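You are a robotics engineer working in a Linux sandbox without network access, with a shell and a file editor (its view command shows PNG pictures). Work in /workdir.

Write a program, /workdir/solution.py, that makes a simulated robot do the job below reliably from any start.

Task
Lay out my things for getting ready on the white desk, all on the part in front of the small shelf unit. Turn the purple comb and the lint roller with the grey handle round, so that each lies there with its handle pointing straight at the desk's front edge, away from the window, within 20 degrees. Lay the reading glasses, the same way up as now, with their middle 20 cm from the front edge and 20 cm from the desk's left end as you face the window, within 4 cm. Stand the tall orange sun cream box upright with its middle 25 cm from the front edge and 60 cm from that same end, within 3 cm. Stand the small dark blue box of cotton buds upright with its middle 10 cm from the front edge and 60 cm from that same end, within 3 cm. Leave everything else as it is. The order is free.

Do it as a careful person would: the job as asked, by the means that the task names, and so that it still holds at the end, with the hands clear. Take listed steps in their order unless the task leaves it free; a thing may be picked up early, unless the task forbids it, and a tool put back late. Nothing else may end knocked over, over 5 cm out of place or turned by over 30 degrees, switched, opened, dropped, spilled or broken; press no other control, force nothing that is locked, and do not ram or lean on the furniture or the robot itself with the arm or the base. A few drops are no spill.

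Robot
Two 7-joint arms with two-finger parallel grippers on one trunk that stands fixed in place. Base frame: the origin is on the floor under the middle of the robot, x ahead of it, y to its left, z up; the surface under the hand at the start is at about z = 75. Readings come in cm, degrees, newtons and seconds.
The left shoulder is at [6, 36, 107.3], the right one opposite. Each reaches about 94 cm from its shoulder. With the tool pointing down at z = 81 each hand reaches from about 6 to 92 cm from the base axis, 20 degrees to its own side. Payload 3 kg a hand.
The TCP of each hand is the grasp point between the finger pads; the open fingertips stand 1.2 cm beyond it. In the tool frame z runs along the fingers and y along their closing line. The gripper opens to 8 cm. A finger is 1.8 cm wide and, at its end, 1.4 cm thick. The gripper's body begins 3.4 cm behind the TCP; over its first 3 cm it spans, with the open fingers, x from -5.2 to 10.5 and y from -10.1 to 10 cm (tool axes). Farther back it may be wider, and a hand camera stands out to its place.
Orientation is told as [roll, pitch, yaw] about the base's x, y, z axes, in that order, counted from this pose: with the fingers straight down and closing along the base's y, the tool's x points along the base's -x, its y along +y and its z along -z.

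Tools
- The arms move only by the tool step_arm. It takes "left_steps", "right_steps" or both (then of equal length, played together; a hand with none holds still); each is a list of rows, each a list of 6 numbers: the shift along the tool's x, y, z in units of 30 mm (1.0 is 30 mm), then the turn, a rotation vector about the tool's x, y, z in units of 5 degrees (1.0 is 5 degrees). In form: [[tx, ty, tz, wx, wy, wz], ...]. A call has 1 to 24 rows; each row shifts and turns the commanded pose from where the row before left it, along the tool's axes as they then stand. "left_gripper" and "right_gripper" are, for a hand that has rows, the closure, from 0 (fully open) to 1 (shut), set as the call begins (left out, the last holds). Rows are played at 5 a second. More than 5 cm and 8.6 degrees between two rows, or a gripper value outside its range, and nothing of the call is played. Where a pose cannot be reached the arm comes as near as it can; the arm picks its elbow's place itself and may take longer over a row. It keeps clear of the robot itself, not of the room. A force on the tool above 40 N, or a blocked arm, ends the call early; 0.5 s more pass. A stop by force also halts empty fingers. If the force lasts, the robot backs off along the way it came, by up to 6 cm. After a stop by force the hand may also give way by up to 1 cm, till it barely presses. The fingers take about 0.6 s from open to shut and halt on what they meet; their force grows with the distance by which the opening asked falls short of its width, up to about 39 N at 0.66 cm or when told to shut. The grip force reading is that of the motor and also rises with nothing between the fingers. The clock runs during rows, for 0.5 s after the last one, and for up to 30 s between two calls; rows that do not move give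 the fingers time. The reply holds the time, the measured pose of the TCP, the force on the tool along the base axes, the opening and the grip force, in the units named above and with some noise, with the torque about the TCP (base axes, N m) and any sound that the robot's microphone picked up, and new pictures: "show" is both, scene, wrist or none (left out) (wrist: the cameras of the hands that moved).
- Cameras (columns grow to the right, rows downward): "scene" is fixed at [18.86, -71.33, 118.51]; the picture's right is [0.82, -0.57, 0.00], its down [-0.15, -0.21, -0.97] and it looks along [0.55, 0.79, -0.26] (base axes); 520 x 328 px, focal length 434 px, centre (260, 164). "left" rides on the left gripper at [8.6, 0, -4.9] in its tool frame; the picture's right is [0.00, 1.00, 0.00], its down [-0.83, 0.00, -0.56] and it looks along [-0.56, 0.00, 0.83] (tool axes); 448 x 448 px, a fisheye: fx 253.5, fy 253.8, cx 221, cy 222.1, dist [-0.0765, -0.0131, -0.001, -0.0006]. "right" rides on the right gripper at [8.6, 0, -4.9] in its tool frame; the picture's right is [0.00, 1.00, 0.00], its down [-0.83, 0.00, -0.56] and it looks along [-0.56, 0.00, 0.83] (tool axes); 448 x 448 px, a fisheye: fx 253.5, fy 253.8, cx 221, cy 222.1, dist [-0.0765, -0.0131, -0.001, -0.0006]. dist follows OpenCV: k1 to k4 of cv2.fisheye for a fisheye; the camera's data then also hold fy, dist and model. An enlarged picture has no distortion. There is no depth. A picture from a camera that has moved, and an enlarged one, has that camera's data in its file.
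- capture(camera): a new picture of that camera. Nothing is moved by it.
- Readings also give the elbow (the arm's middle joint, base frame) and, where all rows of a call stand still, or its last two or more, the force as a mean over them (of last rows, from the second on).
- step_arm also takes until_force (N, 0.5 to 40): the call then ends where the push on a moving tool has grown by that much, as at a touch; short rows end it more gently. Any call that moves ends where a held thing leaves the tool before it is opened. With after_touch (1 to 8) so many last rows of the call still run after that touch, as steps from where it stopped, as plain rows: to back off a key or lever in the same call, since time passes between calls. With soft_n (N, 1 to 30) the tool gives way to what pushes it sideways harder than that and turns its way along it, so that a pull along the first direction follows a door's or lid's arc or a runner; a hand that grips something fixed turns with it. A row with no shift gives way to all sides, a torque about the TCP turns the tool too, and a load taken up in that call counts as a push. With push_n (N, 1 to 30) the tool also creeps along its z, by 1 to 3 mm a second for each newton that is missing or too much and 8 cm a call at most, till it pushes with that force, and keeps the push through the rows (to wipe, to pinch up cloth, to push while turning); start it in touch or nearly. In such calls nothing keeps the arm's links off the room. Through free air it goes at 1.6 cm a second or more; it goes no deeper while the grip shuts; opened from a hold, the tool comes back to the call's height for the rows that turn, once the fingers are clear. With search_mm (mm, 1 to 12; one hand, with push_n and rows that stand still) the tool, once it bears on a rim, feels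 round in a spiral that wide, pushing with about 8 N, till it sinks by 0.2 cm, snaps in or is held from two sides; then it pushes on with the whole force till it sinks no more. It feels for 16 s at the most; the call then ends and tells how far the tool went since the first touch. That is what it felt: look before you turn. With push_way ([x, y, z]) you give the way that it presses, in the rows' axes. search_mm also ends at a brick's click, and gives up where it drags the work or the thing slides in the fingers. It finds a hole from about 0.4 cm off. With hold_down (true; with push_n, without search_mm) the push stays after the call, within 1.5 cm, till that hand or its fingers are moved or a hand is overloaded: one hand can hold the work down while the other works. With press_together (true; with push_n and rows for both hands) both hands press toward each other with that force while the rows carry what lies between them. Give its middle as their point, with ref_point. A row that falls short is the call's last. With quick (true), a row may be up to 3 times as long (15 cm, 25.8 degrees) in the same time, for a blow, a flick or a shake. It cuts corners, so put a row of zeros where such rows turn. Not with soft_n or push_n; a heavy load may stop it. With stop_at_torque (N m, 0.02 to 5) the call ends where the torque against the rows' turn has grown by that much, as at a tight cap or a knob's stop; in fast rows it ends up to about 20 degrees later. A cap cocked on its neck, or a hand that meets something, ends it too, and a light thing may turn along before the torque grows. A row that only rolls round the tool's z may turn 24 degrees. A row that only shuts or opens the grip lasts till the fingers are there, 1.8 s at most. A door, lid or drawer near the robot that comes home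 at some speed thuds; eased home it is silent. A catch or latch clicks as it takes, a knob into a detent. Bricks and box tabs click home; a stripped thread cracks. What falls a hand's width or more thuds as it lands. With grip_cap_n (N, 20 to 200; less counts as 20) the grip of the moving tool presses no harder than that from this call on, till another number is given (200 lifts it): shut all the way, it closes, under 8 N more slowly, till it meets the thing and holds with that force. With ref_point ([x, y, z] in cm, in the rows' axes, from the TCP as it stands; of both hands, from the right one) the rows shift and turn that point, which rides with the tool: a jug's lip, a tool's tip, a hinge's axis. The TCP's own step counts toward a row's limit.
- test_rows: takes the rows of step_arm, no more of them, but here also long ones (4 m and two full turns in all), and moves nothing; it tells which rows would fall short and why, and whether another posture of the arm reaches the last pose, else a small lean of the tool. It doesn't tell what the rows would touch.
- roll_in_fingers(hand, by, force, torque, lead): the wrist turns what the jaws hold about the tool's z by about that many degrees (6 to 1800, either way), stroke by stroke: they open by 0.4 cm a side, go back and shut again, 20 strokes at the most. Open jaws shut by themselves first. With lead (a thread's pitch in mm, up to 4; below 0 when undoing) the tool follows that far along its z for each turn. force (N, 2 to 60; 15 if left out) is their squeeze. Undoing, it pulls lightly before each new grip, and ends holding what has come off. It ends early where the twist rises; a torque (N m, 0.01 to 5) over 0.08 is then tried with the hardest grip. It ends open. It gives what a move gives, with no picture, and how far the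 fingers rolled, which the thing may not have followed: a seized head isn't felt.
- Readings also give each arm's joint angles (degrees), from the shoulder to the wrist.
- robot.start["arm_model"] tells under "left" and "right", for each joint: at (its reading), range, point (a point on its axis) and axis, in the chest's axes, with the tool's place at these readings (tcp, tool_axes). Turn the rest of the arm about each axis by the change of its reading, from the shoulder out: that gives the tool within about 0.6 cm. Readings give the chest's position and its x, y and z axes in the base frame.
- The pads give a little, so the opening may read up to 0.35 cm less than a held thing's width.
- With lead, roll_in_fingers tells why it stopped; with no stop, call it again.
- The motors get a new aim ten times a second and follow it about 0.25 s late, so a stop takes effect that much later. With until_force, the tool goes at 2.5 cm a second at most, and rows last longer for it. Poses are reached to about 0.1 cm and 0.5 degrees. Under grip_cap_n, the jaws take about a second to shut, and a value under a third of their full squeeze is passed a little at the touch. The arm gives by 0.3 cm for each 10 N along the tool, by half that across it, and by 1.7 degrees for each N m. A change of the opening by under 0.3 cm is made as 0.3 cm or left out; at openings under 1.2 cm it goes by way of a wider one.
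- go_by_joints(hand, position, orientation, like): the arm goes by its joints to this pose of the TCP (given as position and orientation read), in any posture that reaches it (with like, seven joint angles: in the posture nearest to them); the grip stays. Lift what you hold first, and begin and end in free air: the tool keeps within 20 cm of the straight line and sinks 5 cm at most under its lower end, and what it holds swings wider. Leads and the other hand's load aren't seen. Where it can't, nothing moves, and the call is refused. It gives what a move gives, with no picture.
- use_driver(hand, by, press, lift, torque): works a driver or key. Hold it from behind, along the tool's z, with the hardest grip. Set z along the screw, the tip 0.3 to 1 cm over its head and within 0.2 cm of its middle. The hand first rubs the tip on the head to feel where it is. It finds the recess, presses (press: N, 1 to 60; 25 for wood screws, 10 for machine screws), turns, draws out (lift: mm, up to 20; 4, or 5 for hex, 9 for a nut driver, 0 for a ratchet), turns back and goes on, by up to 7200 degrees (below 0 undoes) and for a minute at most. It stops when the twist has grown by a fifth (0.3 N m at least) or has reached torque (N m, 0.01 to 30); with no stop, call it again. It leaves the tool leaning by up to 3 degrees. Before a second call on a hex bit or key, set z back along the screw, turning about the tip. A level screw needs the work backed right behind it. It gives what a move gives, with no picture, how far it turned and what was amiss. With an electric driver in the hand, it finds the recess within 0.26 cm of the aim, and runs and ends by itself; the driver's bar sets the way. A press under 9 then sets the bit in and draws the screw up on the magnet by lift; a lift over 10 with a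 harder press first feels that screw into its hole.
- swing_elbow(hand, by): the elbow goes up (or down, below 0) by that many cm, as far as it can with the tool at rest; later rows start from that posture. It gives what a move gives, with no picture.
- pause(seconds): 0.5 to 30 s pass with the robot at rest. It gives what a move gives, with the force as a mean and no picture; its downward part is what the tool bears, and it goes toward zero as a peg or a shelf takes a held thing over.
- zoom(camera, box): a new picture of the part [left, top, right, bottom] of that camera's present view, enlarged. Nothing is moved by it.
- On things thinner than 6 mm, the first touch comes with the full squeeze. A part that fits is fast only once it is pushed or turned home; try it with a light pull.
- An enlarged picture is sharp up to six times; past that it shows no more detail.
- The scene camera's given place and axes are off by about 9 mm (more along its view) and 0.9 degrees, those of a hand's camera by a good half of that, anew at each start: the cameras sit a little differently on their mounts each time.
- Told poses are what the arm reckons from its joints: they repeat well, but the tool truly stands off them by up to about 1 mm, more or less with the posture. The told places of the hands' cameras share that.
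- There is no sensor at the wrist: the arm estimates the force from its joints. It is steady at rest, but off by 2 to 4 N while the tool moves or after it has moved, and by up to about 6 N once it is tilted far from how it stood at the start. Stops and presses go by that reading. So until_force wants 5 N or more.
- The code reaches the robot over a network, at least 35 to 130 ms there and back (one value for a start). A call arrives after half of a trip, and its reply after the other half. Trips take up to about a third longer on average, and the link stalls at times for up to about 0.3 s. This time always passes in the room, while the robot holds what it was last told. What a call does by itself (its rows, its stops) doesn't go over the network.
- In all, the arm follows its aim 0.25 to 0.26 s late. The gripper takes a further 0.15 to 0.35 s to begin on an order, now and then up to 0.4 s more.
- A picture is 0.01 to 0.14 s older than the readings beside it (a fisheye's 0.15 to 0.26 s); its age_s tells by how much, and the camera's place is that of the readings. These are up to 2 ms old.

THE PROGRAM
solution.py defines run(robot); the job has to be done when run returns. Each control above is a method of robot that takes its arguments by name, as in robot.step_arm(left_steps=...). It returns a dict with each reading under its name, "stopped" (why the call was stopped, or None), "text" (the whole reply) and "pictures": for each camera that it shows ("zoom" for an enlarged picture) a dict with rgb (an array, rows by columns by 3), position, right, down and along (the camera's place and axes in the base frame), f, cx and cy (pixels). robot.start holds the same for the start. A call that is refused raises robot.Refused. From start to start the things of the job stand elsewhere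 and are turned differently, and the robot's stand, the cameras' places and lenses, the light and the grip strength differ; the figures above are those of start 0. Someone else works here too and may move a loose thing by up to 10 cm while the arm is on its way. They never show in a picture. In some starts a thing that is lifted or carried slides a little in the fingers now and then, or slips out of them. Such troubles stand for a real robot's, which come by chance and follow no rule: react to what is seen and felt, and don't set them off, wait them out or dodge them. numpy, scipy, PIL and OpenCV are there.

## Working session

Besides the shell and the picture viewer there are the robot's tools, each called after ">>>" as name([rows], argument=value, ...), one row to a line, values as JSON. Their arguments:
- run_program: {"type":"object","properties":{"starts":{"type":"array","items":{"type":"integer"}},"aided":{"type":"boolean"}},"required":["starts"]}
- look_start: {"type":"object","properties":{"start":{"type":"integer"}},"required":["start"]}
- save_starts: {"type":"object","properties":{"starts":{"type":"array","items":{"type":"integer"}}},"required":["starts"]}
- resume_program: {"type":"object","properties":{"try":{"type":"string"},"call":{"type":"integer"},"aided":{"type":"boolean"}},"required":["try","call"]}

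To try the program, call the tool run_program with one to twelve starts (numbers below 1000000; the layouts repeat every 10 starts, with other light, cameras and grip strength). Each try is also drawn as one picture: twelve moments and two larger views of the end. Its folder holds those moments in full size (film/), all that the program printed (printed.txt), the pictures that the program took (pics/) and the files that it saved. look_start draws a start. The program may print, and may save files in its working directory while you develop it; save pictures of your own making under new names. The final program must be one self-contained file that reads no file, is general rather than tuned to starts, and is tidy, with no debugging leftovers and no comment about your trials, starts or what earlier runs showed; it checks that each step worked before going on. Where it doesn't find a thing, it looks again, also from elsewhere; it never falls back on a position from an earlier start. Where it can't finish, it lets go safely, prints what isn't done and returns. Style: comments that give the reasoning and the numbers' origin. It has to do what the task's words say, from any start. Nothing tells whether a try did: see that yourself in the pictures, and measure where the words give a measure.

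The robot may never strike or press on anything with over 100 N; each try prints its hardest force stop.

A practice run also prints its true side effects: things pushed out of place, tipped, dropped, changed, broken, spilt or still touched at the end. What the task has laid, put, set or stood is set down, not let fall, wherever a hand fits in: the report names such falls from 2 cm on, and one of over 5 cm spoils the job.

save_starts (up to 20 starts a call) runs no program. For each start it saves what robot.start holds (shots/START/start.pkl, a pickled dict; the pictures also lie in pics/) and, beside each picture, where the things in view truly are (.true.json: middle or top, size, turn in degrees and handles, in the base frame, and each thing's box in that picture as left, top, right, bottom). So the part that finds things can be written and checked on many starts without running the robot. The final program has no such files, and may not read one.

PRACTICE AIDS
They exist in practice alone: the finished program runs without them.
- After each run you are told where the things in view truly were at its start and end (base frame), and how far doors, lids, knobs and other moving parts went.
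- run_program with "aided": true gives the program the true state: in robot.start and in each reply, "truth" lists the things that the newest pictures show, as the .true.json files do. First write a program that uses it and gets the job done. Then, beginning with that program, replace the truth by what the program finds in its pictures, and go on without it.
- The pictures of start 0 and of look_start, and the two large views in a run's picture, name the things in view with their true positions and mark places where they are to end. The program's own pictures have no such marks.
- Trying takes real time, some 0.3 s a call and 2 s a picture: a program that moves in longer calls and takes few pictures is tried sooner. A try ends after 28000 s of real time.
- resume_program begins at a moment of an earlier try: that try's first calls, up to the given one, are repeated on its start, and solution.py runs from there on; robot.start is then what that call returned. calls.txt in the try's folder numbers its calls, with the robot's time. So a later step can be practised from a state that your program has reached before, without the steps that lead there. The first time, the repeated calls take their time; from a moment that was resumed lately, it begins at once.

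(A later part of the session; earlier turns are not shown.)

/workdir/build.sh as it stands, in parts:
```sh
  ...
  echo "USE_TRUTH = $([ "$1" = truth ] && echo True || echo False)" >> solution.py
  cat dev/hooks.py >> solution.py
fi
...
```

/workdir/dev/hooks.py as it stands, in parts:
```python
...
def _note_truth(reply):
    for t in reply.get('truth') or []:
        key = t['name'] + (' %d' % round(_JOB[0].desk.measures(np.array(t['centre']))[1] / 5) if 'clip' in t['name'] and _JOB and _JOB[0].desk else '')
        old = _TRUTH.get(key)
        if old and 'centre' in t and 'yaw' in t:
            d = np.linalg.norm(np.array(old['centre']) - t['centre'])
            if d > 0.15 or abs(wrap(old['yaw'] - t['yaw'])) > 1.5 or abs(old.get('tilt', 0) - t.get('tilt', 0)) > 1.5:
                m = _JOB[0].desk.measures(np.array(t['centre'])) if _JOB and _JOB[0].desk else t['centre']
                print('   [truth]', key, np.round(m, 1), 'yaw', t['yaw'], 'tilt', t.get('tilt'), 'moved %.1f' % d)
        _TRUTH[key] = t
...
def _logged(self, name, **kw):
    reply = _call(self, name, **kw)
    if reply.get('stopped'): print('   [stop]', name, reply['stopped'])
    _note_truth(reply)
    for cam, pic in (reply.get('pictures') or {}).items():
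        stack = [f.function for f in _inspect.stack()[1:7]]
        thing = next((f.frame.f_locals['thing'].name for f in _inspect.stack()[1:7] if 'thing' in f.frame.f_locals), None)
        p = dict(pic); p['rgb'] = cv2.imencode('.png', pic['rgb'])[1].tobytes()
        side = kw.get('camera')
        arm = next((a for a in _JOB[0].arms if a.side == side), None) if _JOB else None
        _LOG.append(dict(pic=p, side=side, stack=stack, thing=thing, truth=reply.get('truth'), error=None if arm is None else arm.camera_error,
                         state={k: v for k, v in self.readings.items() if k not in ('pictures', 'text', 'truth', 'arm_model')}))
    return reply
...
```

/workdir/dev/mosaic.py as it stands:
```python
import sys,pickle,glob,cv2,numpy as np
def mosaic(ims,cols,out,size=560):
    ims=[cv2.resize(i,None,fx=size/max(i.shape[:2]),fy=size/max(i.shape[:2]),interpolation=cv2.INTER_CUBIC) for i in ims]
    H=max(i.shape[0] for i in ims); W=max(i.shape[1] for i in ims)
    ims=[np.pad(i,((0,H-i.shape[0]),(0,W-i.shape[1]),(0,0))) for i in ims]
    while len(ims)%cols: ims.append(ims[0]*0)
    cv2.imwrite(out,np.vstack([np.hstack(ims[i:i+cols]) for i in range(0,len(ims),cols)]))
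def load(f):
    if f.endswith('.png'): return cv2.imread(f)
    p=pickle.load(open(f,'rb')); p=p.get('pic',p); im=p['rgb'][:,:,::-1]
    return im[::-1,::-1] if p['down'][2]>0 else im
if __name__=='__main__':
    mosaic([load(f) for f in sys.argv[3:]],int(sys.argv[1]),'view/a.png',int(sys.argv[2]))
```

>>> run_program(starts=[0], aided=true)

```text
start 0: the program ran to its end; ended at 240 s after 181 calls; force stops 0; side effects: pink tray tipped; bud box tipped; pin case tipped; nail polish tipped; hair clip tipped; hair clip tipped; picture: runs/005_start0/film.png
truly, at the start (base frame, cm): purple comb middle [63.9, 12.5, 75.2], turned -36.0 degrees; window desk top top [68.5, 5.0, 75.0], turned -90.0 degrees; lint roller middle [62.8, -6.5, 77.6], turned 115.0 degrees; reading glasses middle [85.2, 15.3, 103.9], turned -60.0 degrees; orange sun cream box middle [91.3, 2.3, 97.5], turned -90.0 degrees; blue cotton bud box middle [88.2, 1.4, 94.3], turned -90.0 degrees; nail polish cap middle [88.7, -5.3, 96.6], turned -90.0 degrees; purple notebook middle [93.1, -23.5, 94.1], turned -88.0 degrees; white deodorant cap middle [95.9, -8.7, 101.4], turned -90.0 degrees; cream notebook middle [92.7, -23.1, 93.1], turned -91.0 degrees; black hair clip jaw middle [86.2, -4.9, 91.7], turned to -0.0 degrees (shut 0.0, open 55.0); black notebook middle [92.3, -22.7, 91.9], turned -89.0 degrees; dark nail polish middle [88.7, -5.3, 93.2], turned -90.0 degrees; grey notebook middle [91.9, -22.3, 90.6], turned -90.0 degrees; teal powder cap middle [96.1, -3.4, 103.3], turned -90.0 degrees; white compact middle [87.5, 12.7, 102.1], turned -83.0 degrees
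truly, at the end (base frame, cm): purple comb middle [67.9, 12.9, 75.2], turned -179.0 degrees; window desk top top [68.5, 5.0, 75.0], turned -90.0 degrees; lint roller middle [67.8, -2.1, 77.6], turned 0.0 degrees; reading glasses middle [71.4, 24.6, 76.4], turned -50.0 degrees; orange sun cream box middle [76.7, -16.0, 82.1], turned -90.0 degrees; blue cotton bud box middle [81.0, 19.4, 77.4], turned -131.0 degrees; white compact middle [87.6, 15.0, 102.1], turned -91.0 degrees; purple notebook middle [93.1, -23.5, 94.1], turned -88.0 degrees; cream notebook middle [92.7, -23.1, 93.1], turned -91.0 degrees; black notebook middle [92.3, -22.7, 91.9], turned -89.0 degrees; grey notebook middle [91.9, -22.3, 90.6], turned -90.0 degrees; upper pink drawer middle [89.7, 14.7, 96.8], slid to -0.0 (shut 0.0, open 9.0); pink mini chest middle [91.2, 14.7, 95.9], turned -90.0 degrees; black hair pin middle [57.1, -14.7, 75.1], turned -82.0 degrees; lotion cap middle [96.3, 5.7, 108.0], turned -90.0 degrees; lower pink drawer middle [89.7, 14.7, 91.9], slid to 0.02 (shut 0.0, open 9.0)
truly, parts that move: black hair clip jaw turns from 0 (shut) to 55 (open) degrees: -0 at the start, -0 to -0 on the way, -0 at the end; upper pink drawer slides from 0 (shut) to 90 (open) mm: 0 at the start, 0 to 0 on the way, -0 at the end; brown hair clip jaw turns from 0 (shut) to 55 (open) degrees: -0 at the start, -0 to -0 on the way, -0 at the end; black hair clip jaw turns from 0 (shut) to 55 (open) degrees: -0 at the start, -0 to -0 on the way, -0 at the end; lower pink drawer slides from 0 (shut) to 90 (open) mm: 0 at the start, 0 to 0.2 on the way, 0.2 at the end; black hair clip jaw turns from 0 (shut) to 55 (open) degrees: -0 at the start, -0 to -0 on the way, -0 at the end; black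 binder clip jaw turns from 0 (shut) to 35 (open) degrees: -0 at the start, -0 to -0 on the way, -0 at the end; brown binder clip jaw turns from 0 (shut) to 35 (open) degrees: -0 at the start, -0 to -0 on the way, -0 at the end
4 95.9] yaw -92.0 tilt 0 moved 0.7
   [truth] lip balm [35.3 29.4 96.7] yaw -83.0 tilt 10 moved 0.8
   [stop] step_arm stopped in row 7 (left hand): the force on the tool changed by as much as was asked; the commanded pose now lies on the row's line, as far along as the tool got
blue box of cotton buds: the left hand fell short by 0.5 cm (stopped in row 7 (left hand): the force on the tool changed by as much as was asked; the commanded pose now lies on the row's line, as far along as the tool got)
   [truth] white compact [ 35.7  29.  102.1] yaw -92.0 tilt 0 moved 0.2
   [truth] pink mini chest [39.4 29.2 95.9] yaw -91.0 tilt 0 moved 0.3
   [truth] lip balm [35.5 29.4 96.7] yaw -82.0 tilt 8 moved 0.2
   [stop] step_arm stopped in row 7 (left hand): the force on the tool changed by as much as was asked; the commanded pose now lies on the row's line, as far along as the tool got
blue box of cotton buds: the left hand fell short by 0.6 cm (stopped in row 7 (left hand): the force on the tool changed by as much as was asked; the commanded pose now lies on the row's line, as far along as the tool got)
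grip 4.11 26.9 (np.float64(0.07348469228349148), np.float64(0.14142134726243089))
   [truth] orange sun cream box [ 39.4  41.7 102.8] yaw -90.0 tilt 0 moved 5.3
   [truth] reading glasses [20.  19.8 76.4] yaw -50.0 tilt 0 moved 0.2
   [truth] orange sun cream box [ 25.5  41.7 102.7] yaw -90.0 tilt 0 moved 13.9
   [truth] blue cotton bud box [28.  26.4 78.1] yaw -135.0 tilt 97 moved 24.4
   [truth] reading glasses [19.6 19.4 76.4] yaw -50.0 tilt 0 moved 0.6
   [truth] blue cotton bud box [29.2 24.6 77.4] yaw -131.0 tilt 90 moved 2.3
   [truth] orange sun cream box [25.3 49.6 95.2] yaw -90.0 tilt 0 moved 10.9
   [truth] pink tray [31.4 39.7 82.6] yaw -109.0 tilt 80 moved 12.3
   [truth] orange sun cream box [25.1 57.4 87.7] yaw -90.0 tilt 0 moved 10.8
   [truth] orange sun cream box [25.  60.1 85.2] yaw -90.0 tilt 0 moved 3.7
   [truth] orange sun cream box [24.9 60.  82.9] yaw -90.0 tilt 0 moved 2.2
   [stop] step_arm stopped in row 15 (left hand): the force on the tool changed by as much as was asked; the commanded pose now lies on the row's line, as far along as the tool got
   [truth] orange sun cream box [24.9 60.  82.1] yaw -90.0 tilt 0 moved 0.8
down stopped in row 15 (left hand): the force on the tool changed by as much as was asked; the commanded pose now lies on the row's line, as far along as the tool got -0.04999999999999716 [0.0, 1.2, -1.0] 4.11
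cpu 4 s
```

```bash
cd /workdir; cut -c1-130 runs/005_start0/printed.txt | head -70
```

```text
   [truth] pink game counter [36.2 14.8 93.2] yaw -82.0 tilt 10 moved 1.7
   [truth] pink game counter [38.  14.3 95.2] yaw -88.0 tilt 18 moved 2.7
   [truth] yellow game counter [36.7 11.3 94.6] yaw -82.0 tilt 29 moved 2.9
   [truth] yellow game counter [35.5 14.2 91.9] yaw -89.0 tilt 28 moved 4.1
   [truth] pink game counter [36.4 15.1 94.9] yaw -82.0 tilt 18 moved 1.8
   [truth] yellow game counter [34.9 13.  93. ] yaw -88.0 tilt 21 moved 1.7
   [truth] yellow game counter [36.7 11.3 94.6] yaw -82.0 tilt 29 moved 2.9
   [truth] pink game counter [38.  14.3 95.2] yaw -88.0 tilt 18 moved 1.8
   [truth] pink game counter [36.2 14.8 93.2] yaw -82.0 tilt 10 moved 2.7
   [truth] yellow game counter [35.5 14.2 91.9] yaw -89.0 tilt 28 moved 4.1
   [truth] yellow game counter [34.9 13.  93. ] yaw -88.0 tilt 21 moved 1.7
   [truth] yellow game counter [35.5 14.2 91.9] yaw -89.0 tilt 28 moved 1.7
   [truth] pink game counter [36.4 15.1 94.9] yaw -82.0 tilt 18 moved 1.7
   [truth] yellow game counter [36.7 11.3 94.6] yaw -82.0 tilt 29 moved 4.1
   [truth] blue card case [37.8 18.5 91.6] yaw -88.0 tilt 0 moved 1.1
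   [truth] yellow game counter [34.9 13.  93. ] yaw -88.0 tilt 21 moved 2.9
   [truth] yellow game counter [35.5 14.2 91.9] yaw -89.0 tilt 28 moved 1.7
   [truth] pink game counter [36.2 14.8 93.2] yaw -82.0 tilt 10 moved 1.7
   [truth] pink game counter [36.4 15.1 94.9] yaw -82.0 tilt 18 moved 1.7
   [truth] blue card case [37.6 18.5 90.5] yaw -90.0 tilt 0 moved 1.1
   [truth] yellow game counter [36.7 11.3 94.6] yaw -82.0 tilt 29 moved 4.1
   [truth] blue card case [37.8 18.5 91.6] yaw -88.0 tilt 0 moved 1.1
   [truth] yellow game counter [34.9 13.  93. ] yaw -88.0 tilt 21 moved 2.9
   [truth] yellow game counter [35.5 14.2 91.9] yaw -89.0 tilt 28 moved 1.7
   [truth] pink game counter [35.4 11.9 93.8] yaw -82.0 tilt 21 moved 3.5
   [truth] pink game counter [36.2 14.8 93.2] yaw -82.0 tilt 10 moved 3.1
   [truth] pink game counter [36.4 15.1 94.9] yaw -82.0 tilt 18 moved 1.7
   [truth] purple game counter [36.5 14.5 90.7] yaw -89.0 tilt 0 moved 4.0
   [truth] pink game counter [36.1 11.8 92.4] yaw -83.0 tilt 15 moved 4.2
   [truth] purple game counter [34.9 13.7 94.3] yaw -77.0 tilt 27 moved 4.0
   [truth] yellow game counter [34.9 13.  93. ] yaw -88.0 tilt 21 moved 1.7
   [truth] yellow game counter [35.5 14.2 91.9] yaw -89.0 tilt 28 moved 1.7
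   [truth] pink game counter [35.4 11.9 93.8] yaw -82.0 tilt 21 moved 1.6
   [truth] pink game counter [36.2 14.8 93.2] yaw -82.0 tilt 10 moved 3.1
   [truth] pink game counter [36.4 15.1 94.9] yaw -82.0 tilt 18 moved 1.7
   [truth] purple game counter [36.5 14.5 90.7] yaw -89.0 tilt 0 moved 4.0
   [truth] pink game counter [36.1 11.8 92.4] yaw -83.0 tilt 15 moved 4.2
   [truth] blue card case [37.6 18.5 90.5] yaw -90.0 tilt 0 moved 1.1
   [truth] purple game counter [34.9 13.7 94.3] yaw -77.0 tilt 27 moved 4.0
   [truth] pink game counter [36.4 15.1 94.9] yaw -82.0 tilt 18 moved 4.2
   [truth] pink game counter [36.2 14.8 93.2] yaw -82.0 tilt 10 moved 1.7
grip 2.35 39.1 (np.float64(0.10982563146553832), np.float64(0.41231051330801183))
   [truth] lint roller [11.1 50.6 80.5] yaw 115.0 tilt 0 moved 2.9
   [truth] lint roller [13.2 48.2 80.5] yaw 73.0 tilt 0 moved 3.2
   [truth] lint roller [15.1 46.7 80.5] yaw 30.0 tilt 1 moved 2.4
   [truth] lint roller [16.  46.  80.5] yaw 1.0 tilt 0 moved 1.1
   [truth] lint roller [16.  46.1 78.3] yaw 0.0 tilt 0 moved 2.2
   [stop] step_arm stopped in row 11 (left hand): the force on the tool changed by as much as was asked; the commanded pose now li
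   [truth] lint roller [16.  46.  77.6] yaw 0.0 tilt 0 moved 0.7
down stopped in row 11 (left hand): the force on the tool changed by as much as was asked; the commanded pose now lies on the row'
   [stop] step_arm stopped in row 10 (left hand): the force on the tool changed by as much as was asked; the commanded pose now li
touch stopped in row 10 (left hand): the force on the tool changed by as much as was asked; the commanded pose now lies on the row
grip 1.23 14.2 (np.float64(0.03756088524617961), np.float64(0.17315466812086178))
   [truth] purple comb [12.2 31.3 78.2] yaw -35.0 tilt 0 moved 3.0
   [truth] purple comb [13.3 30.  78.2] yaw -78.0 tilt 0 moved 1.8
   [truth] purple comb [14.8 29.7 78.2] yaw -121.0 tilt 0 moved 1.5
   [truth] purple comb [16.  30.6 78.2] yaw -165.0 tilt 0 moved 1.5
   [truth] purple comb [16.1 31.1 78.3] yaw -179.0 tilt 0 moved 0.5
   [truth] purple comb [16.1 31.1 75.9] yaw -180.0 tilt 0 moved 2.3
   [stop] step_arm stopped in row 10 (left hand): the force on the tool changed by as much as was asked; the commanded pose now li
   [truth] purple comb [16.1 31.1 75.2] yaw -179.0 tilt 0 moved 0.7
down stopped in row 10 (left hand): the force on the tool changed by as much as was asked; the commanded pose now lies on the row'
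   [truth] pink game counter [36.4 15.1 94.9] yaw -82.0 tilt 18 moved 1.7
   [truth] pink game counter [38.  14.3 95.2] yaw -88.0 tilt 18 moved 1.8
   [truth] pink game counter [36.4 15.1 94.9] yaw -82.0 tilt 18 moved 1.8
   [truth] pink game counter [38.  14.3 95.2] yaw -88.0 tilt 18 moved 1.8
   [truth] pink game counter [36.4 15.1 94.9] yaw -82.0 tilt 18 moved 1.8
   [truth] pink game counter [38.  14.3 95.2] yaw -88.0 tilt 18 moved 1.8
   [truth] pink game counter [36.4 15.1 94.9] yaw -82.0 tilt 18 moved 1.8
   [truth] pink game counter [38.  14.3 95.2] yaw -88.0 tilt 18 moved 1.8
```

View /workdir/runs/005_start0/film.png

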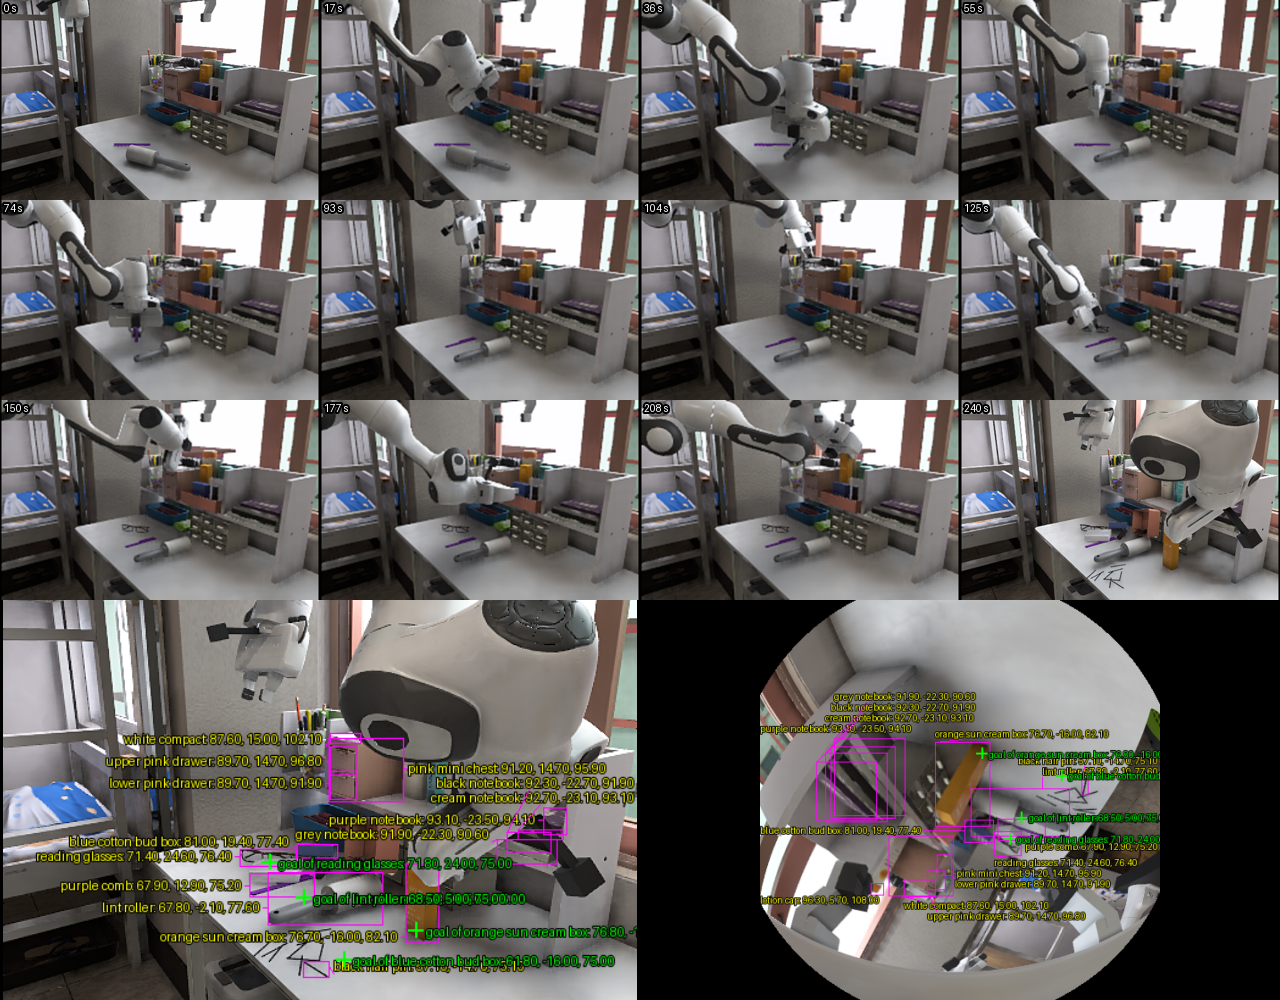

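```bash
cd /workdir; grep -v "counter\|card case\| pen \|hair pin\|pencil" runs/005_start0/printed.txt | cut -c1-110 | sed -n 22,56p
python3 - <<'EOF'
s=open('dev/hooks.py').read()
s=s.replace("        key = t['name'] +","        if not any(w in t['name'] for w in ('roller', 'comb', 'glasses', 'sun cream', 'bud box', 'chest', 'compact', 'tray', 'dark nail', 'pin case', 'hair clip', 'desk top', 'lotion bottle', 'pouch')) or 'jaw' in t['name']: continue\n        key = t['name'] +")
s=s.replace("print('   [stop]', name, reply['stopped'])","print('   [stop]', name, reply['stopped'].replace('the force on the tool changed by as much as was asked', 'touch').split('; the commanded')[0])")
s=s.replace("        if old and 'centre' in t and 'yaw' in t:","        if old and 'centre' in t and 'yaw' in t:")
open('dev/hooks.py','w').write(s)
EOF
cat > dev/lg.py <<'EOF'
import sys,pickle,glob,cv2,numpy as np
sys.path.insert(0,'/workdir/dev')
from mosaic import mosaic
def load(run):
    d=pickle.load(open(glob.glob(f'/workdir/runs/{run}*/log.pkl')[0],'rb'))
    for e in d['log']: e['pic']['rgb']=cv2.imdecode(np.frombuffer(e['pic']['rgb'],np.uint8),1)
    return d
def up(e):
    im=e['pic']['rgb'][:,:,::-1]
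    return np.ascontiguousarray(im[::-1,::-1] if e['pic']['down'][2]>0 else im)
if __name__=='__main__':
    d=load(sys.argv[1])
    if len(sys.argv)==2:
        for i,e in enumerate(d['log']): print(i,e['side'],(e['thing'] or '')[:6],'<'.join(e['stack'][1:3]),e['state']['time_s'])
    else:
        mosaic([up(d['log'][int(i)]) for i in sys.argv[4:]],int(sys.argv[2]),'/workdir/view/a.png',int(sys.argv[3]))
EOF
python3 dev/lg.py 005 | paste - - -
```

```text
grip 2.02 19.2 (np.float64(0.09695359714832506), np.float64(0.2690768762144322))
   [truth] reading glasses [ 33.4  28.6 106.8] yaw -60.0 tilt 0 moved 2.9
   [truth] reading glasses [ 22.8  28.7 106.8] yaw -60.0 tilt 0 moved 10.6
   [truth] reading glasses [21.9 25.4 96.6] yaw -56.0 tilt 0 moved 10.8
   [truth] reading glasses [20.8 22.1 86.3] yaw -52.0 tilt 0 moved 10.9
   [truth] reading glasses [20.1 20.  79.5] yaw -50.0 tilt 0 moved 7.2
   [truth] reading glasses [20.1 20.  77.1] yaw -50.0 tilt 0 moved 2.3
   [stop] step_arm stopped in row 12 (left hand): the force on the tool changed by as much as was asked; the c
   [truth] reading glasses [20.1 20.  76.5] yaw -50.0 tilt 0 moved 0.6
down stopped in row 12 (left hand): the force on the tool changed by as much as was asked; the commanded pose 
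   [stop] step_arm stopped in row 7 (left hand): the force on the tool changed by as much as was asked; the co
blue box of cotton buds: the left hand fell short by 0.6 cm (stopped in row 7 (left hand): the force on the to
   [truth] white compact [ 35.5  28.9 102.1] yaw -94.0 tilt 0 moved 2.4
   [truth] pink mini chest [39.2 29.4 95.9] yaw -92.0 tilt 0 moved 0.7
   [truth] lip balm [35.3 29.4 96.7] yaw -83.0 tilt 10 moved 0.8
   [stop] step_arm stopped in row 7 (left hand): the force on the tool changed by as much as was asked; the co
blue box of cotton buds: the left hand fell short by 0.5 cm (stopped in row 7 (left hand): the force on the to
   [truth] white compact [ 35.7  29.  102.1] yaw -92.0 tilt 0 moved 0.2
   [truth] pink mini chest [39.4 29.2 95.9] yaw -91.0 tilt 0 moved 0.3
   [truth] lip balm [35.5 29.4 96.7] yaw -82.0 tilt 8 moved 0.2
   [stop] step_arm stopped in row 7 (left hand): the force on the tool changed by as much as was asked; the co
blue box of cotton buds: the left hand fell short by 0.6 cm (stopped in row 7 (left hand): the force on the to
grip 4.11 26.9 (np.float64(0.07348469228349148), np.float64(0.14142134726243089))
   [truth] orange sun cream box [ 39.4  41.7 102.8] yaw -90.0 tilt 0 moved 5.3
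   [truth] reading glasses [20.  19.8 76.4] yaw -50.0 tilt 0 moved 0.2
   [truth] orange sun cream box [ 25.5  41.7 102.7] yaw -90.0 tilt 0 moved 13.9
   [truth] blue cotton bud box [28.  26.4 78.1] yaw -135.0 tilt 97 moved 24.4
   [truth] reading glasses [19.6 19.4 76.4] yaw -50.0 tilt 0 moved 0.6
   [truth] blue cotton bud box [29.2 24.6 77.4] yaw -131.0 tilt 90 moved 2.3
   [truth] orange sun cream box [25.3 49.6 95.2] yaw -90.0 tilt 0 moved 10.9
   [truth] pink tray [31.4 39.7 82.6] yaw -109.0 tilt 80 moved 12.3
   [truth] orange sun cream box [25.1 57.4 87.7] yaw -90.0 tilt 0 moved 10.8
   [truth] orange sun cream box [25.  60.1 85.2] yaw -90.0 tilt 0 moved 3.7
   [truth] orange sun cream box [24.9 60.  82.9] yaw -90.0 tilt 0 moved 2.2
   [stop] step_arm stopped in row 15 (left hand): the force on the tool changed by as much as was asked; the c
0 left  survey<run 3.5	1 left lint r calibrate<transfer 11.2	2 left lint r close_look<transfer 19.8
3 left lint r close_look<transfer 22.5	4 left lint r close_look<transfer 27.2	5 left lint r transfer<run 31.8
6 left lint r transfer<run 38.2	7 left lint r close_look<transfer 47.6	8 left purple close_look<transfer 54.8
9 left purple close_look<transfer 57.6	10 left purple close_look<transfer 65.4	11 left purple transfer<run 70.6
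12 left purple transfer<run 78.2	13 left purple close_look<transfer 87.8	14 left readin locate<run 95.7
15 left readin close_look<transfer 102.0	16 left readin close_look<transfer 104.3	17 left readin close_look<transfer 107.9
18 left readin transfer<run 115.3	19 left readin transfer<run 119.9	20 left readin close_look<transfer 129.8
21 left blue b locate<run 134.9	22 left blue b close_look<transfer 143.1	23 left blue b close_look<transfer 145.5
24 left blue b locate<run 153.6	25 left blue b close_look<transfer 160.8	26 left blue b close_look<transfer 163.2
27 left blue b locate<run 171.3	28 left blue b close_look<transfer 178.3	29 left blue b close_look<transfer 180.7
30 left orange locate<run 188.8	31 left orange close_look<transfer 197.4	32 left orange close_look<transfer 199.9
33 left orange close_look<transfer 203.7	34 left orange transfer<run 211.5	35 left orange transfer<run 216.4
36 right orange watch<transfer 224.0	37 left orange close_look<transfer 234.4	38 left orange run<run 240.0
```

```bash
cd /workdir && ls -la . src dev runs && cat build.sh && cat src/10_geometry.py src/20_arm.py
```

```text
.:
total 96
drwxr-xr-x 10 agent agent  4096 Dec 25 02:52 .
drwxr-xr-x 22 root  root   4096 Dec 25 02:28 ..
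drwxr-xr-x  2 agent agent  4096 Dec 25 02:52 __pycache__
-rwxr-xr-x  1 agent agent   289 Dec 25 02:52 build.sh
drwxr-xr-x  2 agent agent  4096 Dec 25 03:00 dev
drwxr-xr-x  2 agent agent  4096 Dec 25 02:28 pics
drwxr-xr-x  6 agent agent  4096 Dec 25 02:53 runs
drwxr-xr-x 22 agent agent  4096 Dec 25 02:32 shots
-rw-r--r--  1 agent agent 52628 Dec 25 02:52 solution.py
drwxr-xr-x  2 agent agent  4096 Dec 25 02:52 src
drwxr-xr-x  3 agent agent  4096 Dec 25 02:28 start0
drwxr-xr-x  2 agent agent  4096 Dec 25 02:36 view

dev:
total 48
drwxr-xr-x  2 agent agent 4096 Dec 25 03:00 .
drwxr-xr-x 10 agent agent 4096 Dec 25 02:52 ..
-rw-r--r--  1 agent agent 4168 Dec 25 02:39 base.py
-rw-r--r--  1 agent agent 3159 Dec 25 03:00 hooks.py
-rw-r--r--  1 agent agent  752 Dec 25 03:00 lg.py
-rw-r--r--  1 agent agent  776 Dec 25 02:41 mosaic.py
-rw-r--r--  1 agent agent 1026 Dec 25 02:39 t1.py
-rw-r--r--  1 agent agent 2319 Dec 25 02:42 t2.py
-rw-r--r--  1 agent agent 1313 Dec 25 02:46 t3.py
-rw-r--r--  1 agent agent 1366 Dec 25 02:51 t4.py
-rw-r--r--  1 agent agent  851 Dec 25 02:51 t5.py

runs:
total 24
drwxr-xr-x  6 agent agent 4096 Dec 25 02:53 .
drwxr-xr-x 10 agent agent 4096 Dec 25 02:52 ..
drwxr-xr-x  3 agent agent 4096 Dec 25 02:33 002_start1
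drwxr-xr-x  4 agent agent 4096 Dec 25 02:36 003_start3
drwxr-xr-x  4 agent agent 4096 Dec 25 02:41 004_start1
drwxr-xr-x  4 agent agent 4096 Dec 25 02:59 005_start0

src:
total 68
drwxr-xr-x  2 agent agent  4096 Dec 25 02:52 .
drwxr-xr-x 10 agent agent  4096 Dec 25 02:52 ..
-rw-r--r--  1 agent agent  3639 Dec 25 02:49 10_geometry.py
-rw-r--r--  1 agent agent 10689 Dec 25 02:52 20_arm.py
-rw-r--r--  1 agent agent  7831 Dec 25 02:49 30_room.py
-rw-r--r--  1 agent agent  4586 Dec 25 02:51 40_view.py
-rw-r--r--  1 agent agent  9656 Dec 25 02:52 60_things.py
-rw-r--r--  1 agent agent  5621 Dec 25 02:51 70_plan.py
-rw-r--r--  1 agent agent  7766 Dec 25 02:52 80_job.py
#!/bin/bash
# build.sh final | dev | truth
cd /workdir
cat src/[0-9]*.py > solution.py
if [ "$1" != final ]; then
  echo "USE_TRUTH = $([ "$1" = truth ] && echo True || echo False)" >> solution.py
  cat dev/hooks.py >> solution.py
fi
python3 -m py_compile solution.py && wc -l solution.py
import itertools
import warnings
from dataclasses import dataclass

import cv2
import numpy as np
from scipy import ndimage
from scipy.optimize import least_squares
from scipy.spatial.transform import Rotation

# ----------------------------------------------------------------------------
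# Geometry.  Lengths are cm, angles degrees (joints: radians); a pose is a 4 x 4
# matrix in the base frame.
# ----------------------------------------------------------------------------

X, Y, Z = np.eye(3)
TOOL_DOWN = np.diag([-1.0, 1.0, -1.0])  # the tool's axes at orientation [0, 0, 0]


class Setback(Exception):
    """A step did not work out; the caller looks again and tries anew."""


def unit(vector):
    vector = np.asarray(vector, float)
    return vector / (np.linalg.norm(vector, axis=-1, keepdims=True) + 1e-12)


def wrap(angle):
    return (angle + 180.0) % 360.0 - 180.0


def turn(axis, angle):
    return Rotation.from_rotvec(np.asarray(axis, float) * angle, degrees=True).as_matrix()


def pose(position=(0, 0, 0), axes=np.eye(3)):
    matrix = np.eye(4)
    matrix[:3, :3], matrix[:3, 3] = axes, position
    return matrix


def inverse(matrix):
    return pose(-matrix[:3, :3].T @ matrix[:3, 3], matrix[:3, :3].T)


def place(matrix, points):
    """Points of a frame, told in the frame that it stands in."""
    return np.asarray(points, float) @ matrix[:3, :3].T + matrix[:3, 3]


def shifted(matrix, shift):
    return pose(matrix[:3, 3] + shift, matrix[:3, :3])


def heading(vector):
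    return np.degrees(np.arctan2(vector[1], vector[0]))


def apart(first, second):
    """The distance and the angle between two poses."""
    angle = Rotation.from_matrix(first[:3, :3].T @ second[:3, :3]).magnitude()
    return np.linalg.norm(first[:3, 3] - second[:3, 3]), np.degrees(angle)


def between(first, second, length, angle):
    """Poses on the straight way to `second`, at most `length` and `angle` apart."""
    distance, swing = apart(first, second)
    count = max(1, int(np.ceil(max(distance / length, swing / angle) - 1e-6)))
    axis = Rotation.from_matrix(first[:3, :3].T @ second[:3, :3]).as_rotvec(degrees=True)
    return [pose(first[:3, 3] + part * (second[:3, 3] - first[:3, 3]), first[:3, :3] @ turn(axis, part))
            for part in np.arange(1, count + 1) / count]


def tool_axes(azimuth, tilt, camera_on_top):
    """Fingers raised by `tilt` from straight down toward `azimuth`, closing level."""
    return turn(Z, azimuth) @ turn(Y, -tilt) @ TOOL_DOWN @ turn(Z, 180 * camera_on_top)


def grid(xs, ys, zs):
    return np.array(list(itertools.product(xs, ys, zs)), float)


def corners(size):
    return grid((-0.5, 0.5), (-0.5, 0.5), (-0.5, 0.5)) * size


def clearance(balls, blocks):
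    """The smallest gap between balls (..., n, 4: middle and radius) and blocks (pose, size)."""
    gap = np.full(balls.shape[:-2], 99.0)
    for where, size in blocks:
        outside = np.abs((balls[..., :3] - where[:3, 3]) @ where[:3, :3]) - np.asarray(size) / 2
        distance = np.linalg.norm(np.maximum(outside, 0), axis=-1) + np.minimum(outside.max(-1), 0)
        gap = np.minimum(gap, (distance - balls[..., 3]).min(-1))
    return gap


def balls_at(points, radius):
    points = np.atleast_2d(np.asarray(points, float))
    return np.column_stack([points, np.full(len(points), radius)])


def place_balls(matrix, balls):
    """Balls of a frame (or of a stack of frames), told in the base frame."""
    middles = balls[:, :3] @ np.swapaxes(matrix[..., :3, :3], -1, -2) + matrix[..., None, :3, 3]
    return np.concatenate([middles, np.broadcast_to(balls[:, 3:], middles.shape[:-1] + (1,))], -1)


# ----------------------------------------------------------------------------
# The arms: kinematics, a rough shape for keeping clear of things, and moves.
# ----------------------------------------------------------------------------

FULL_OPENING = 8.0
FINGERTIP = 1.2      # the fingertips stand this far beyond the TCP
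FINGER_WIDTH = 1.8
CAMERA_MOUNT = pose((8.6, 0, -4.9), np.column_stack([Y, unit((-0.827, 0, -0.562)), unit((-0.562, 0, 0.827))]))
STRETCHED_ELBOW = np.radians(28)  # the elbow's reading at which the arm is longest

# The hand in the tool frame.  The spans are the data sheet's; the thickness of
# the body (4.4 cm) and its add-ons were measured in pictures of the hand.
HAND = np.vstack([
    balls_at(grid((-2.2, 2.2), np.linspace(-10.1, 10.1, 11), (-3.4,)), 0.0),  # edges of the body's face
    balls_at(grid((0,), np.linspace(-8, 8, 5), (-5.7,)), 2.3),
    balls_at(grid((0,), np.linspace(-7.5, 7.5, 5), (-9.0,)), 3.0),
    balls_at(grid((-5.2,), (-1.7, 1.7), (-5.0, -9.0)), 0.0),                  # box opposite the camera
    balls_at((9.2, 0, -5.9), 1.8), balls_at((5.0, 0, -8.0), 1.2),             # camera and its stalk
    balls_at(grid((0,), (0,), (-13, -18, -23)), 4.8),                         # last link
    balls_at(grid((-5.0,), (-5.0, 5.0), (-13.0,)), 2.5),                      # its button housing
])


def hand_balls(opening):
    """The hand with its fingers, which thicken from 1.4 cm at the tip toward the body."""
    side = opening / 2
    edges = (-FINGER_WIDTH / 2, FINGER_WIDTH / 2)
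    tips = grid(edges, (-side - 1.4, -side, side, side + 1.4), (FINGERTIP,))
    roots = grid((0,), (-side - 1.4, side + 1.4), (-0.6, -2.4))
    return np.vstack([HAND, balls_at(tips, 0.0), balls_at(roots, 1.0)])


class Arm:
    """One arm.  `link` is the robot together with its latest readings."""

    def __init__(self, link, side):
        self.link, self.side = link, side
        start = link.robot.start
        model = start["arm_model"][side]
        chest = pose(start["chest position"], np.array(start["chest axes"]).T)
        self.zero = np.radians(model["at"])
        self.low, self.high = np.radians(model["range"]).T
        self.low[3] = STRETCHED_ELBOW
        self.pivots = place(chest, model["point"])
        self.axes = unit(np.array(model["axis"]) @ chest[:3, :3].T)
        self.cross = np.array([np.cross(np.eye(3), axis) for axis in self.axes])
        tool = chest @ pose(model["tcp"], np.array(model["tool_axes"]).T)
        self.tool_at_zero = pose(tool[:3, 3], Rotation.from_matrix(tool[:3, :3]).as_matrix())
        self.shoulder = self.pivots[1]
        self.load = np.zeros((0, 4))   # balls round a held thing, in the tool frame
        self.camera_error = None       # true camera pose in the told one, once measured

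    # Readings

    def reading(self, name):
        return self.link.readings[f"{self.side}_{name}"]

    @property
    def tool(self):
        axes = Rotation.from_euler("xyz", self.reading("orientation"), degrees=True).as_matrix()
        return pose(self.reading("position"), axes @ TOOL_DOWN)

    @property
    def joints(self):
        return np.radians(self.reading("joint angles"))

    @property
    def opening(self):
        return self.reading("grip_width")

    # Kinematics, on stacks of postures

    def forward(self, joints):
        """Tool poses, and each joint's pivot and axis."""
        change = np.atleast_2d(joints) - self.zero
        count = len(change)
        spin, shift = np.tile(np.eye(3), (count, 1, 1)), np.zeros((count, 3))
        pivots, axes = np.empty((count, 7, 3)), np.empty((count, 7, 3))
        for i, cross in enumerate(self.cross):
            pivots[:, i], axes[:, i] = spin @ self.pivots[i] + shift, spin @ self.axes[i]
            angle = change[:, i, None, None]
            spin = spin @ (np.eye(3) + np.sin(angle) * cross + (1 - np.cos(angle)) * (cross @ cross))
            shift = pivots[:, i] - spin @ self.pivots[i]
        moved = np.tile(np.eye(4), (count, 1, 1))
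        moved[:, :3, :3], moved[:, :3, 3] = spin, shift
        return moved @ self.tool_at_zero, pivots, axes

    def solve(self, target, joints, rounds=8, relax=0):
        """Postures near `joints` that reach the target, and which of them do.

        In the first `relax` rounds the spare freedom moves joints off their limits.
        """
        joints = np.array(np.atleast_2d(joints), float)
        for step in range(rounds + 1):
            tools, pivots, axes = self.forward(joints)
            twist = Rotation.from_matrix(target[:3, :3] @ np.swapaxes(tools[:, :3, :3], 1, 2)).as_rotvec()
            error = np.hstack([target[:3, 3] - tools[:, :3, 3], 30 * twist])  # a radian counts as 30 cm
            size = np.linalg.norm(error, axis=1)
            if step == rounds or (step >= relax and size.max() < 0.01):
                return joints, size < 0.05
            rates = np.concatenate([np.cross(axes, tools[:, None, :3, 3] - pivots), 30 * axes], 2)
            jacobian = np.swapaxes(rates, 1, 2)
            solver = rates @ np.linalg.inv(jacobian @ rates + (0.1 + size)[:, None, None] * np.eye(6))
            ease = np.zeros_like(joints)
            if step < relax:
                ease = 0.15 * (np.exp((self.low - joints) / 0.4) - np.exp((joints - self.high) / 0.4))
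            change = ease + (solver @ (error[..., None] - jacobian @ ease[..., None]))[..., 0]
            change *= np.minimum(1, 0.35 / (np.abs(change).max(1, keepdims=True) + 1e-9))
            joints = np.clip(joints + change, self.low, self.high)

    def postures(self, target, count=40):
        """Distinct postures that reach the target, with the upper arm leaning forward or upright."""
        wrist_reach = np.linalg.norm(place(target, (0, 0, -20.7)) - self.shoulder)
        if wrist_reach > 81:  # upper arm, forearm and the wrist's offset, end to end
            return np.zeros((0, 7))
        rng = np.random.default_rng(1)
        seeds = rng.uniform(np.radians([-50, -40, -90, 50, -140, 10, -190]),
                            np.radians([70, 70, 90, 140, 140, 130, 100]), (count, 7))
        joints, reached = self.solve(target, np.vstack([self.joints, seeds]), rounds=40, relax=22)
        kept = []
        for posture in joints[reached & (np.abs(joints[:, 0]) < np.radians(100))]:
            if all(np.abs(posture - other).max() > 0.25 for other in kept):
                kept.append(posture)
        return np.array(kept).reshape(-1, 7)

    def follow(self, joints, targets, relax=0):
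        """Carry each posture along the targets: (postures, targets, 7), and which ones get through."""
        way, through = [], np.ones(len(joints), bool)
        for target in targets:
            moved, reached = self.solve(target, joints, rounds=relax + 7, relax=relax)
            through &= reached & (np.abs(moved - joints).max(1) < 0.6)
            joints = moved
            way.append(joints)
        return np.stack(way, 1), through

    def spare(self, joints):
        """Degrees left to the nearest joint limit."""
        return np.degrees(np.minimum(joints - self.low, self.high - joints).min(-1))

    def shape(self, joints):
        """Balls round the upper arm, round the forearm and round the hand with its load."""
        tools, pivots, axes = self.forward(joints)
        shoulder, elbow, wrist = pivots[:, 1], pivots[:, 3], pivots[:, 4]

        def chain(points, radius):
            return np.concatenate([np.stack(points, 1), np.full((len(tools), len(points), 1), radius)], 2)

        upper = chain([shoulder + part * (elbow - shoulder) for part in (0.35, 0.7, 1.0)], 8.5)
        fore = chain([elbow + part * (wrist - elbow) for part in (0.3, 0.55, 0.8)]
                     + [wrist + 4 * axes[:, 5], wrist - 4 * axes[:, 5]], 6.5)
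        return upper, fore, place_balls(tools, np.vstack([hand_balls(self.opening), self.load]))

    # Moves

    def play(self, rows, **options):
        reply = None
        for first in range(0, len(rows), 24):
            reply = self.link.call("step_arm", **{f"{self.side}_steps": rows[first:first + 24]}, **options)
            if reply["stopped"]:
                break
        return reply["stopped"]

    def line(self, target, step=2.0, **options):
        """Go straight to a pose by `step` cm a row; gives the reason for a stop, or None."""
        way = [self.tool] + between(self.tool, target, step, 6.0)
        rows = []
        for before, after in zip(way, way[1:]):
            change = inverse(before) @ after
            twist = Rotation.from_matrix(change[:3, :3]).as_rotvec(degrees=True)
            rows.append([*(change[:3, 3] / 3).tolist(), *(twist / 5).tolist()])  # units of 3 cm and 5 degrees
        return self.play(rows, **options)

    def reach(self, target, step=2.0, **options):
        """Like line, for moves that have to arrive."""
        stopped = self.line(target, step, **options)
        distance, angle = apart(self.tool, target)
        if stopped or distance > 0.6 or angle > 2.5:
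            raise Setback(f"the {self.side} hand fell short by {distance:.1f} cm ({stopped or 'no stop'})")

    def fingers(self, opening, force=200):
        closure = float(np.clip(1 - opening / FULL_OPENING, 0, 1))
        self.play([[0.0] * 6], **{f"{self.side}_gripper": closure}, grip_cap_n=force)

    def hop(self, joints, splits=2):
        """Go to a posture by the joints; a hop that the robot refuses is made in halves."""
        target = self.forward(joints)[0][0]
        with warnings.catch_warnings():
            warnings.simplefilter("ignore")  # level fingers make the three angles ambiguous, not wrong
            angles = Rotation.from_matrix(target[:3, :3] @ TOOL_DOWN).as_euler("xyz", degrees=True)
        try:
            reply = self.link.call("go_by_joints", hand=self.side, position=target[:3, 3].tolist(),
                                   orientation=angles.tolist(), like=np.degrees(joints).tolist())
        except self.link.robot.Refused as refusal:
            if not splits:
                raise Setback(f"the {self.side} arm refuses a move: {refusal}")
            self.hop((self.joints + joints) / 2, splits - 1)
            self.hop(joints, splits - 1)
            return
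        if reply["stopped"]:
            raise Setback(f"the {self.side} arm was stopped: {reply['stopped']}")


class Link:
    """The robot, with the readings of its latest reply."""

    def __init__(self, robot):
        self.robot, self.readings = robot, robot.start

    def call(self, name, **arguments):
        reply = getattr(self.robot, name)(**arguments)
        if "left_position" in reply:
            self.readings = reply
        return reply
```

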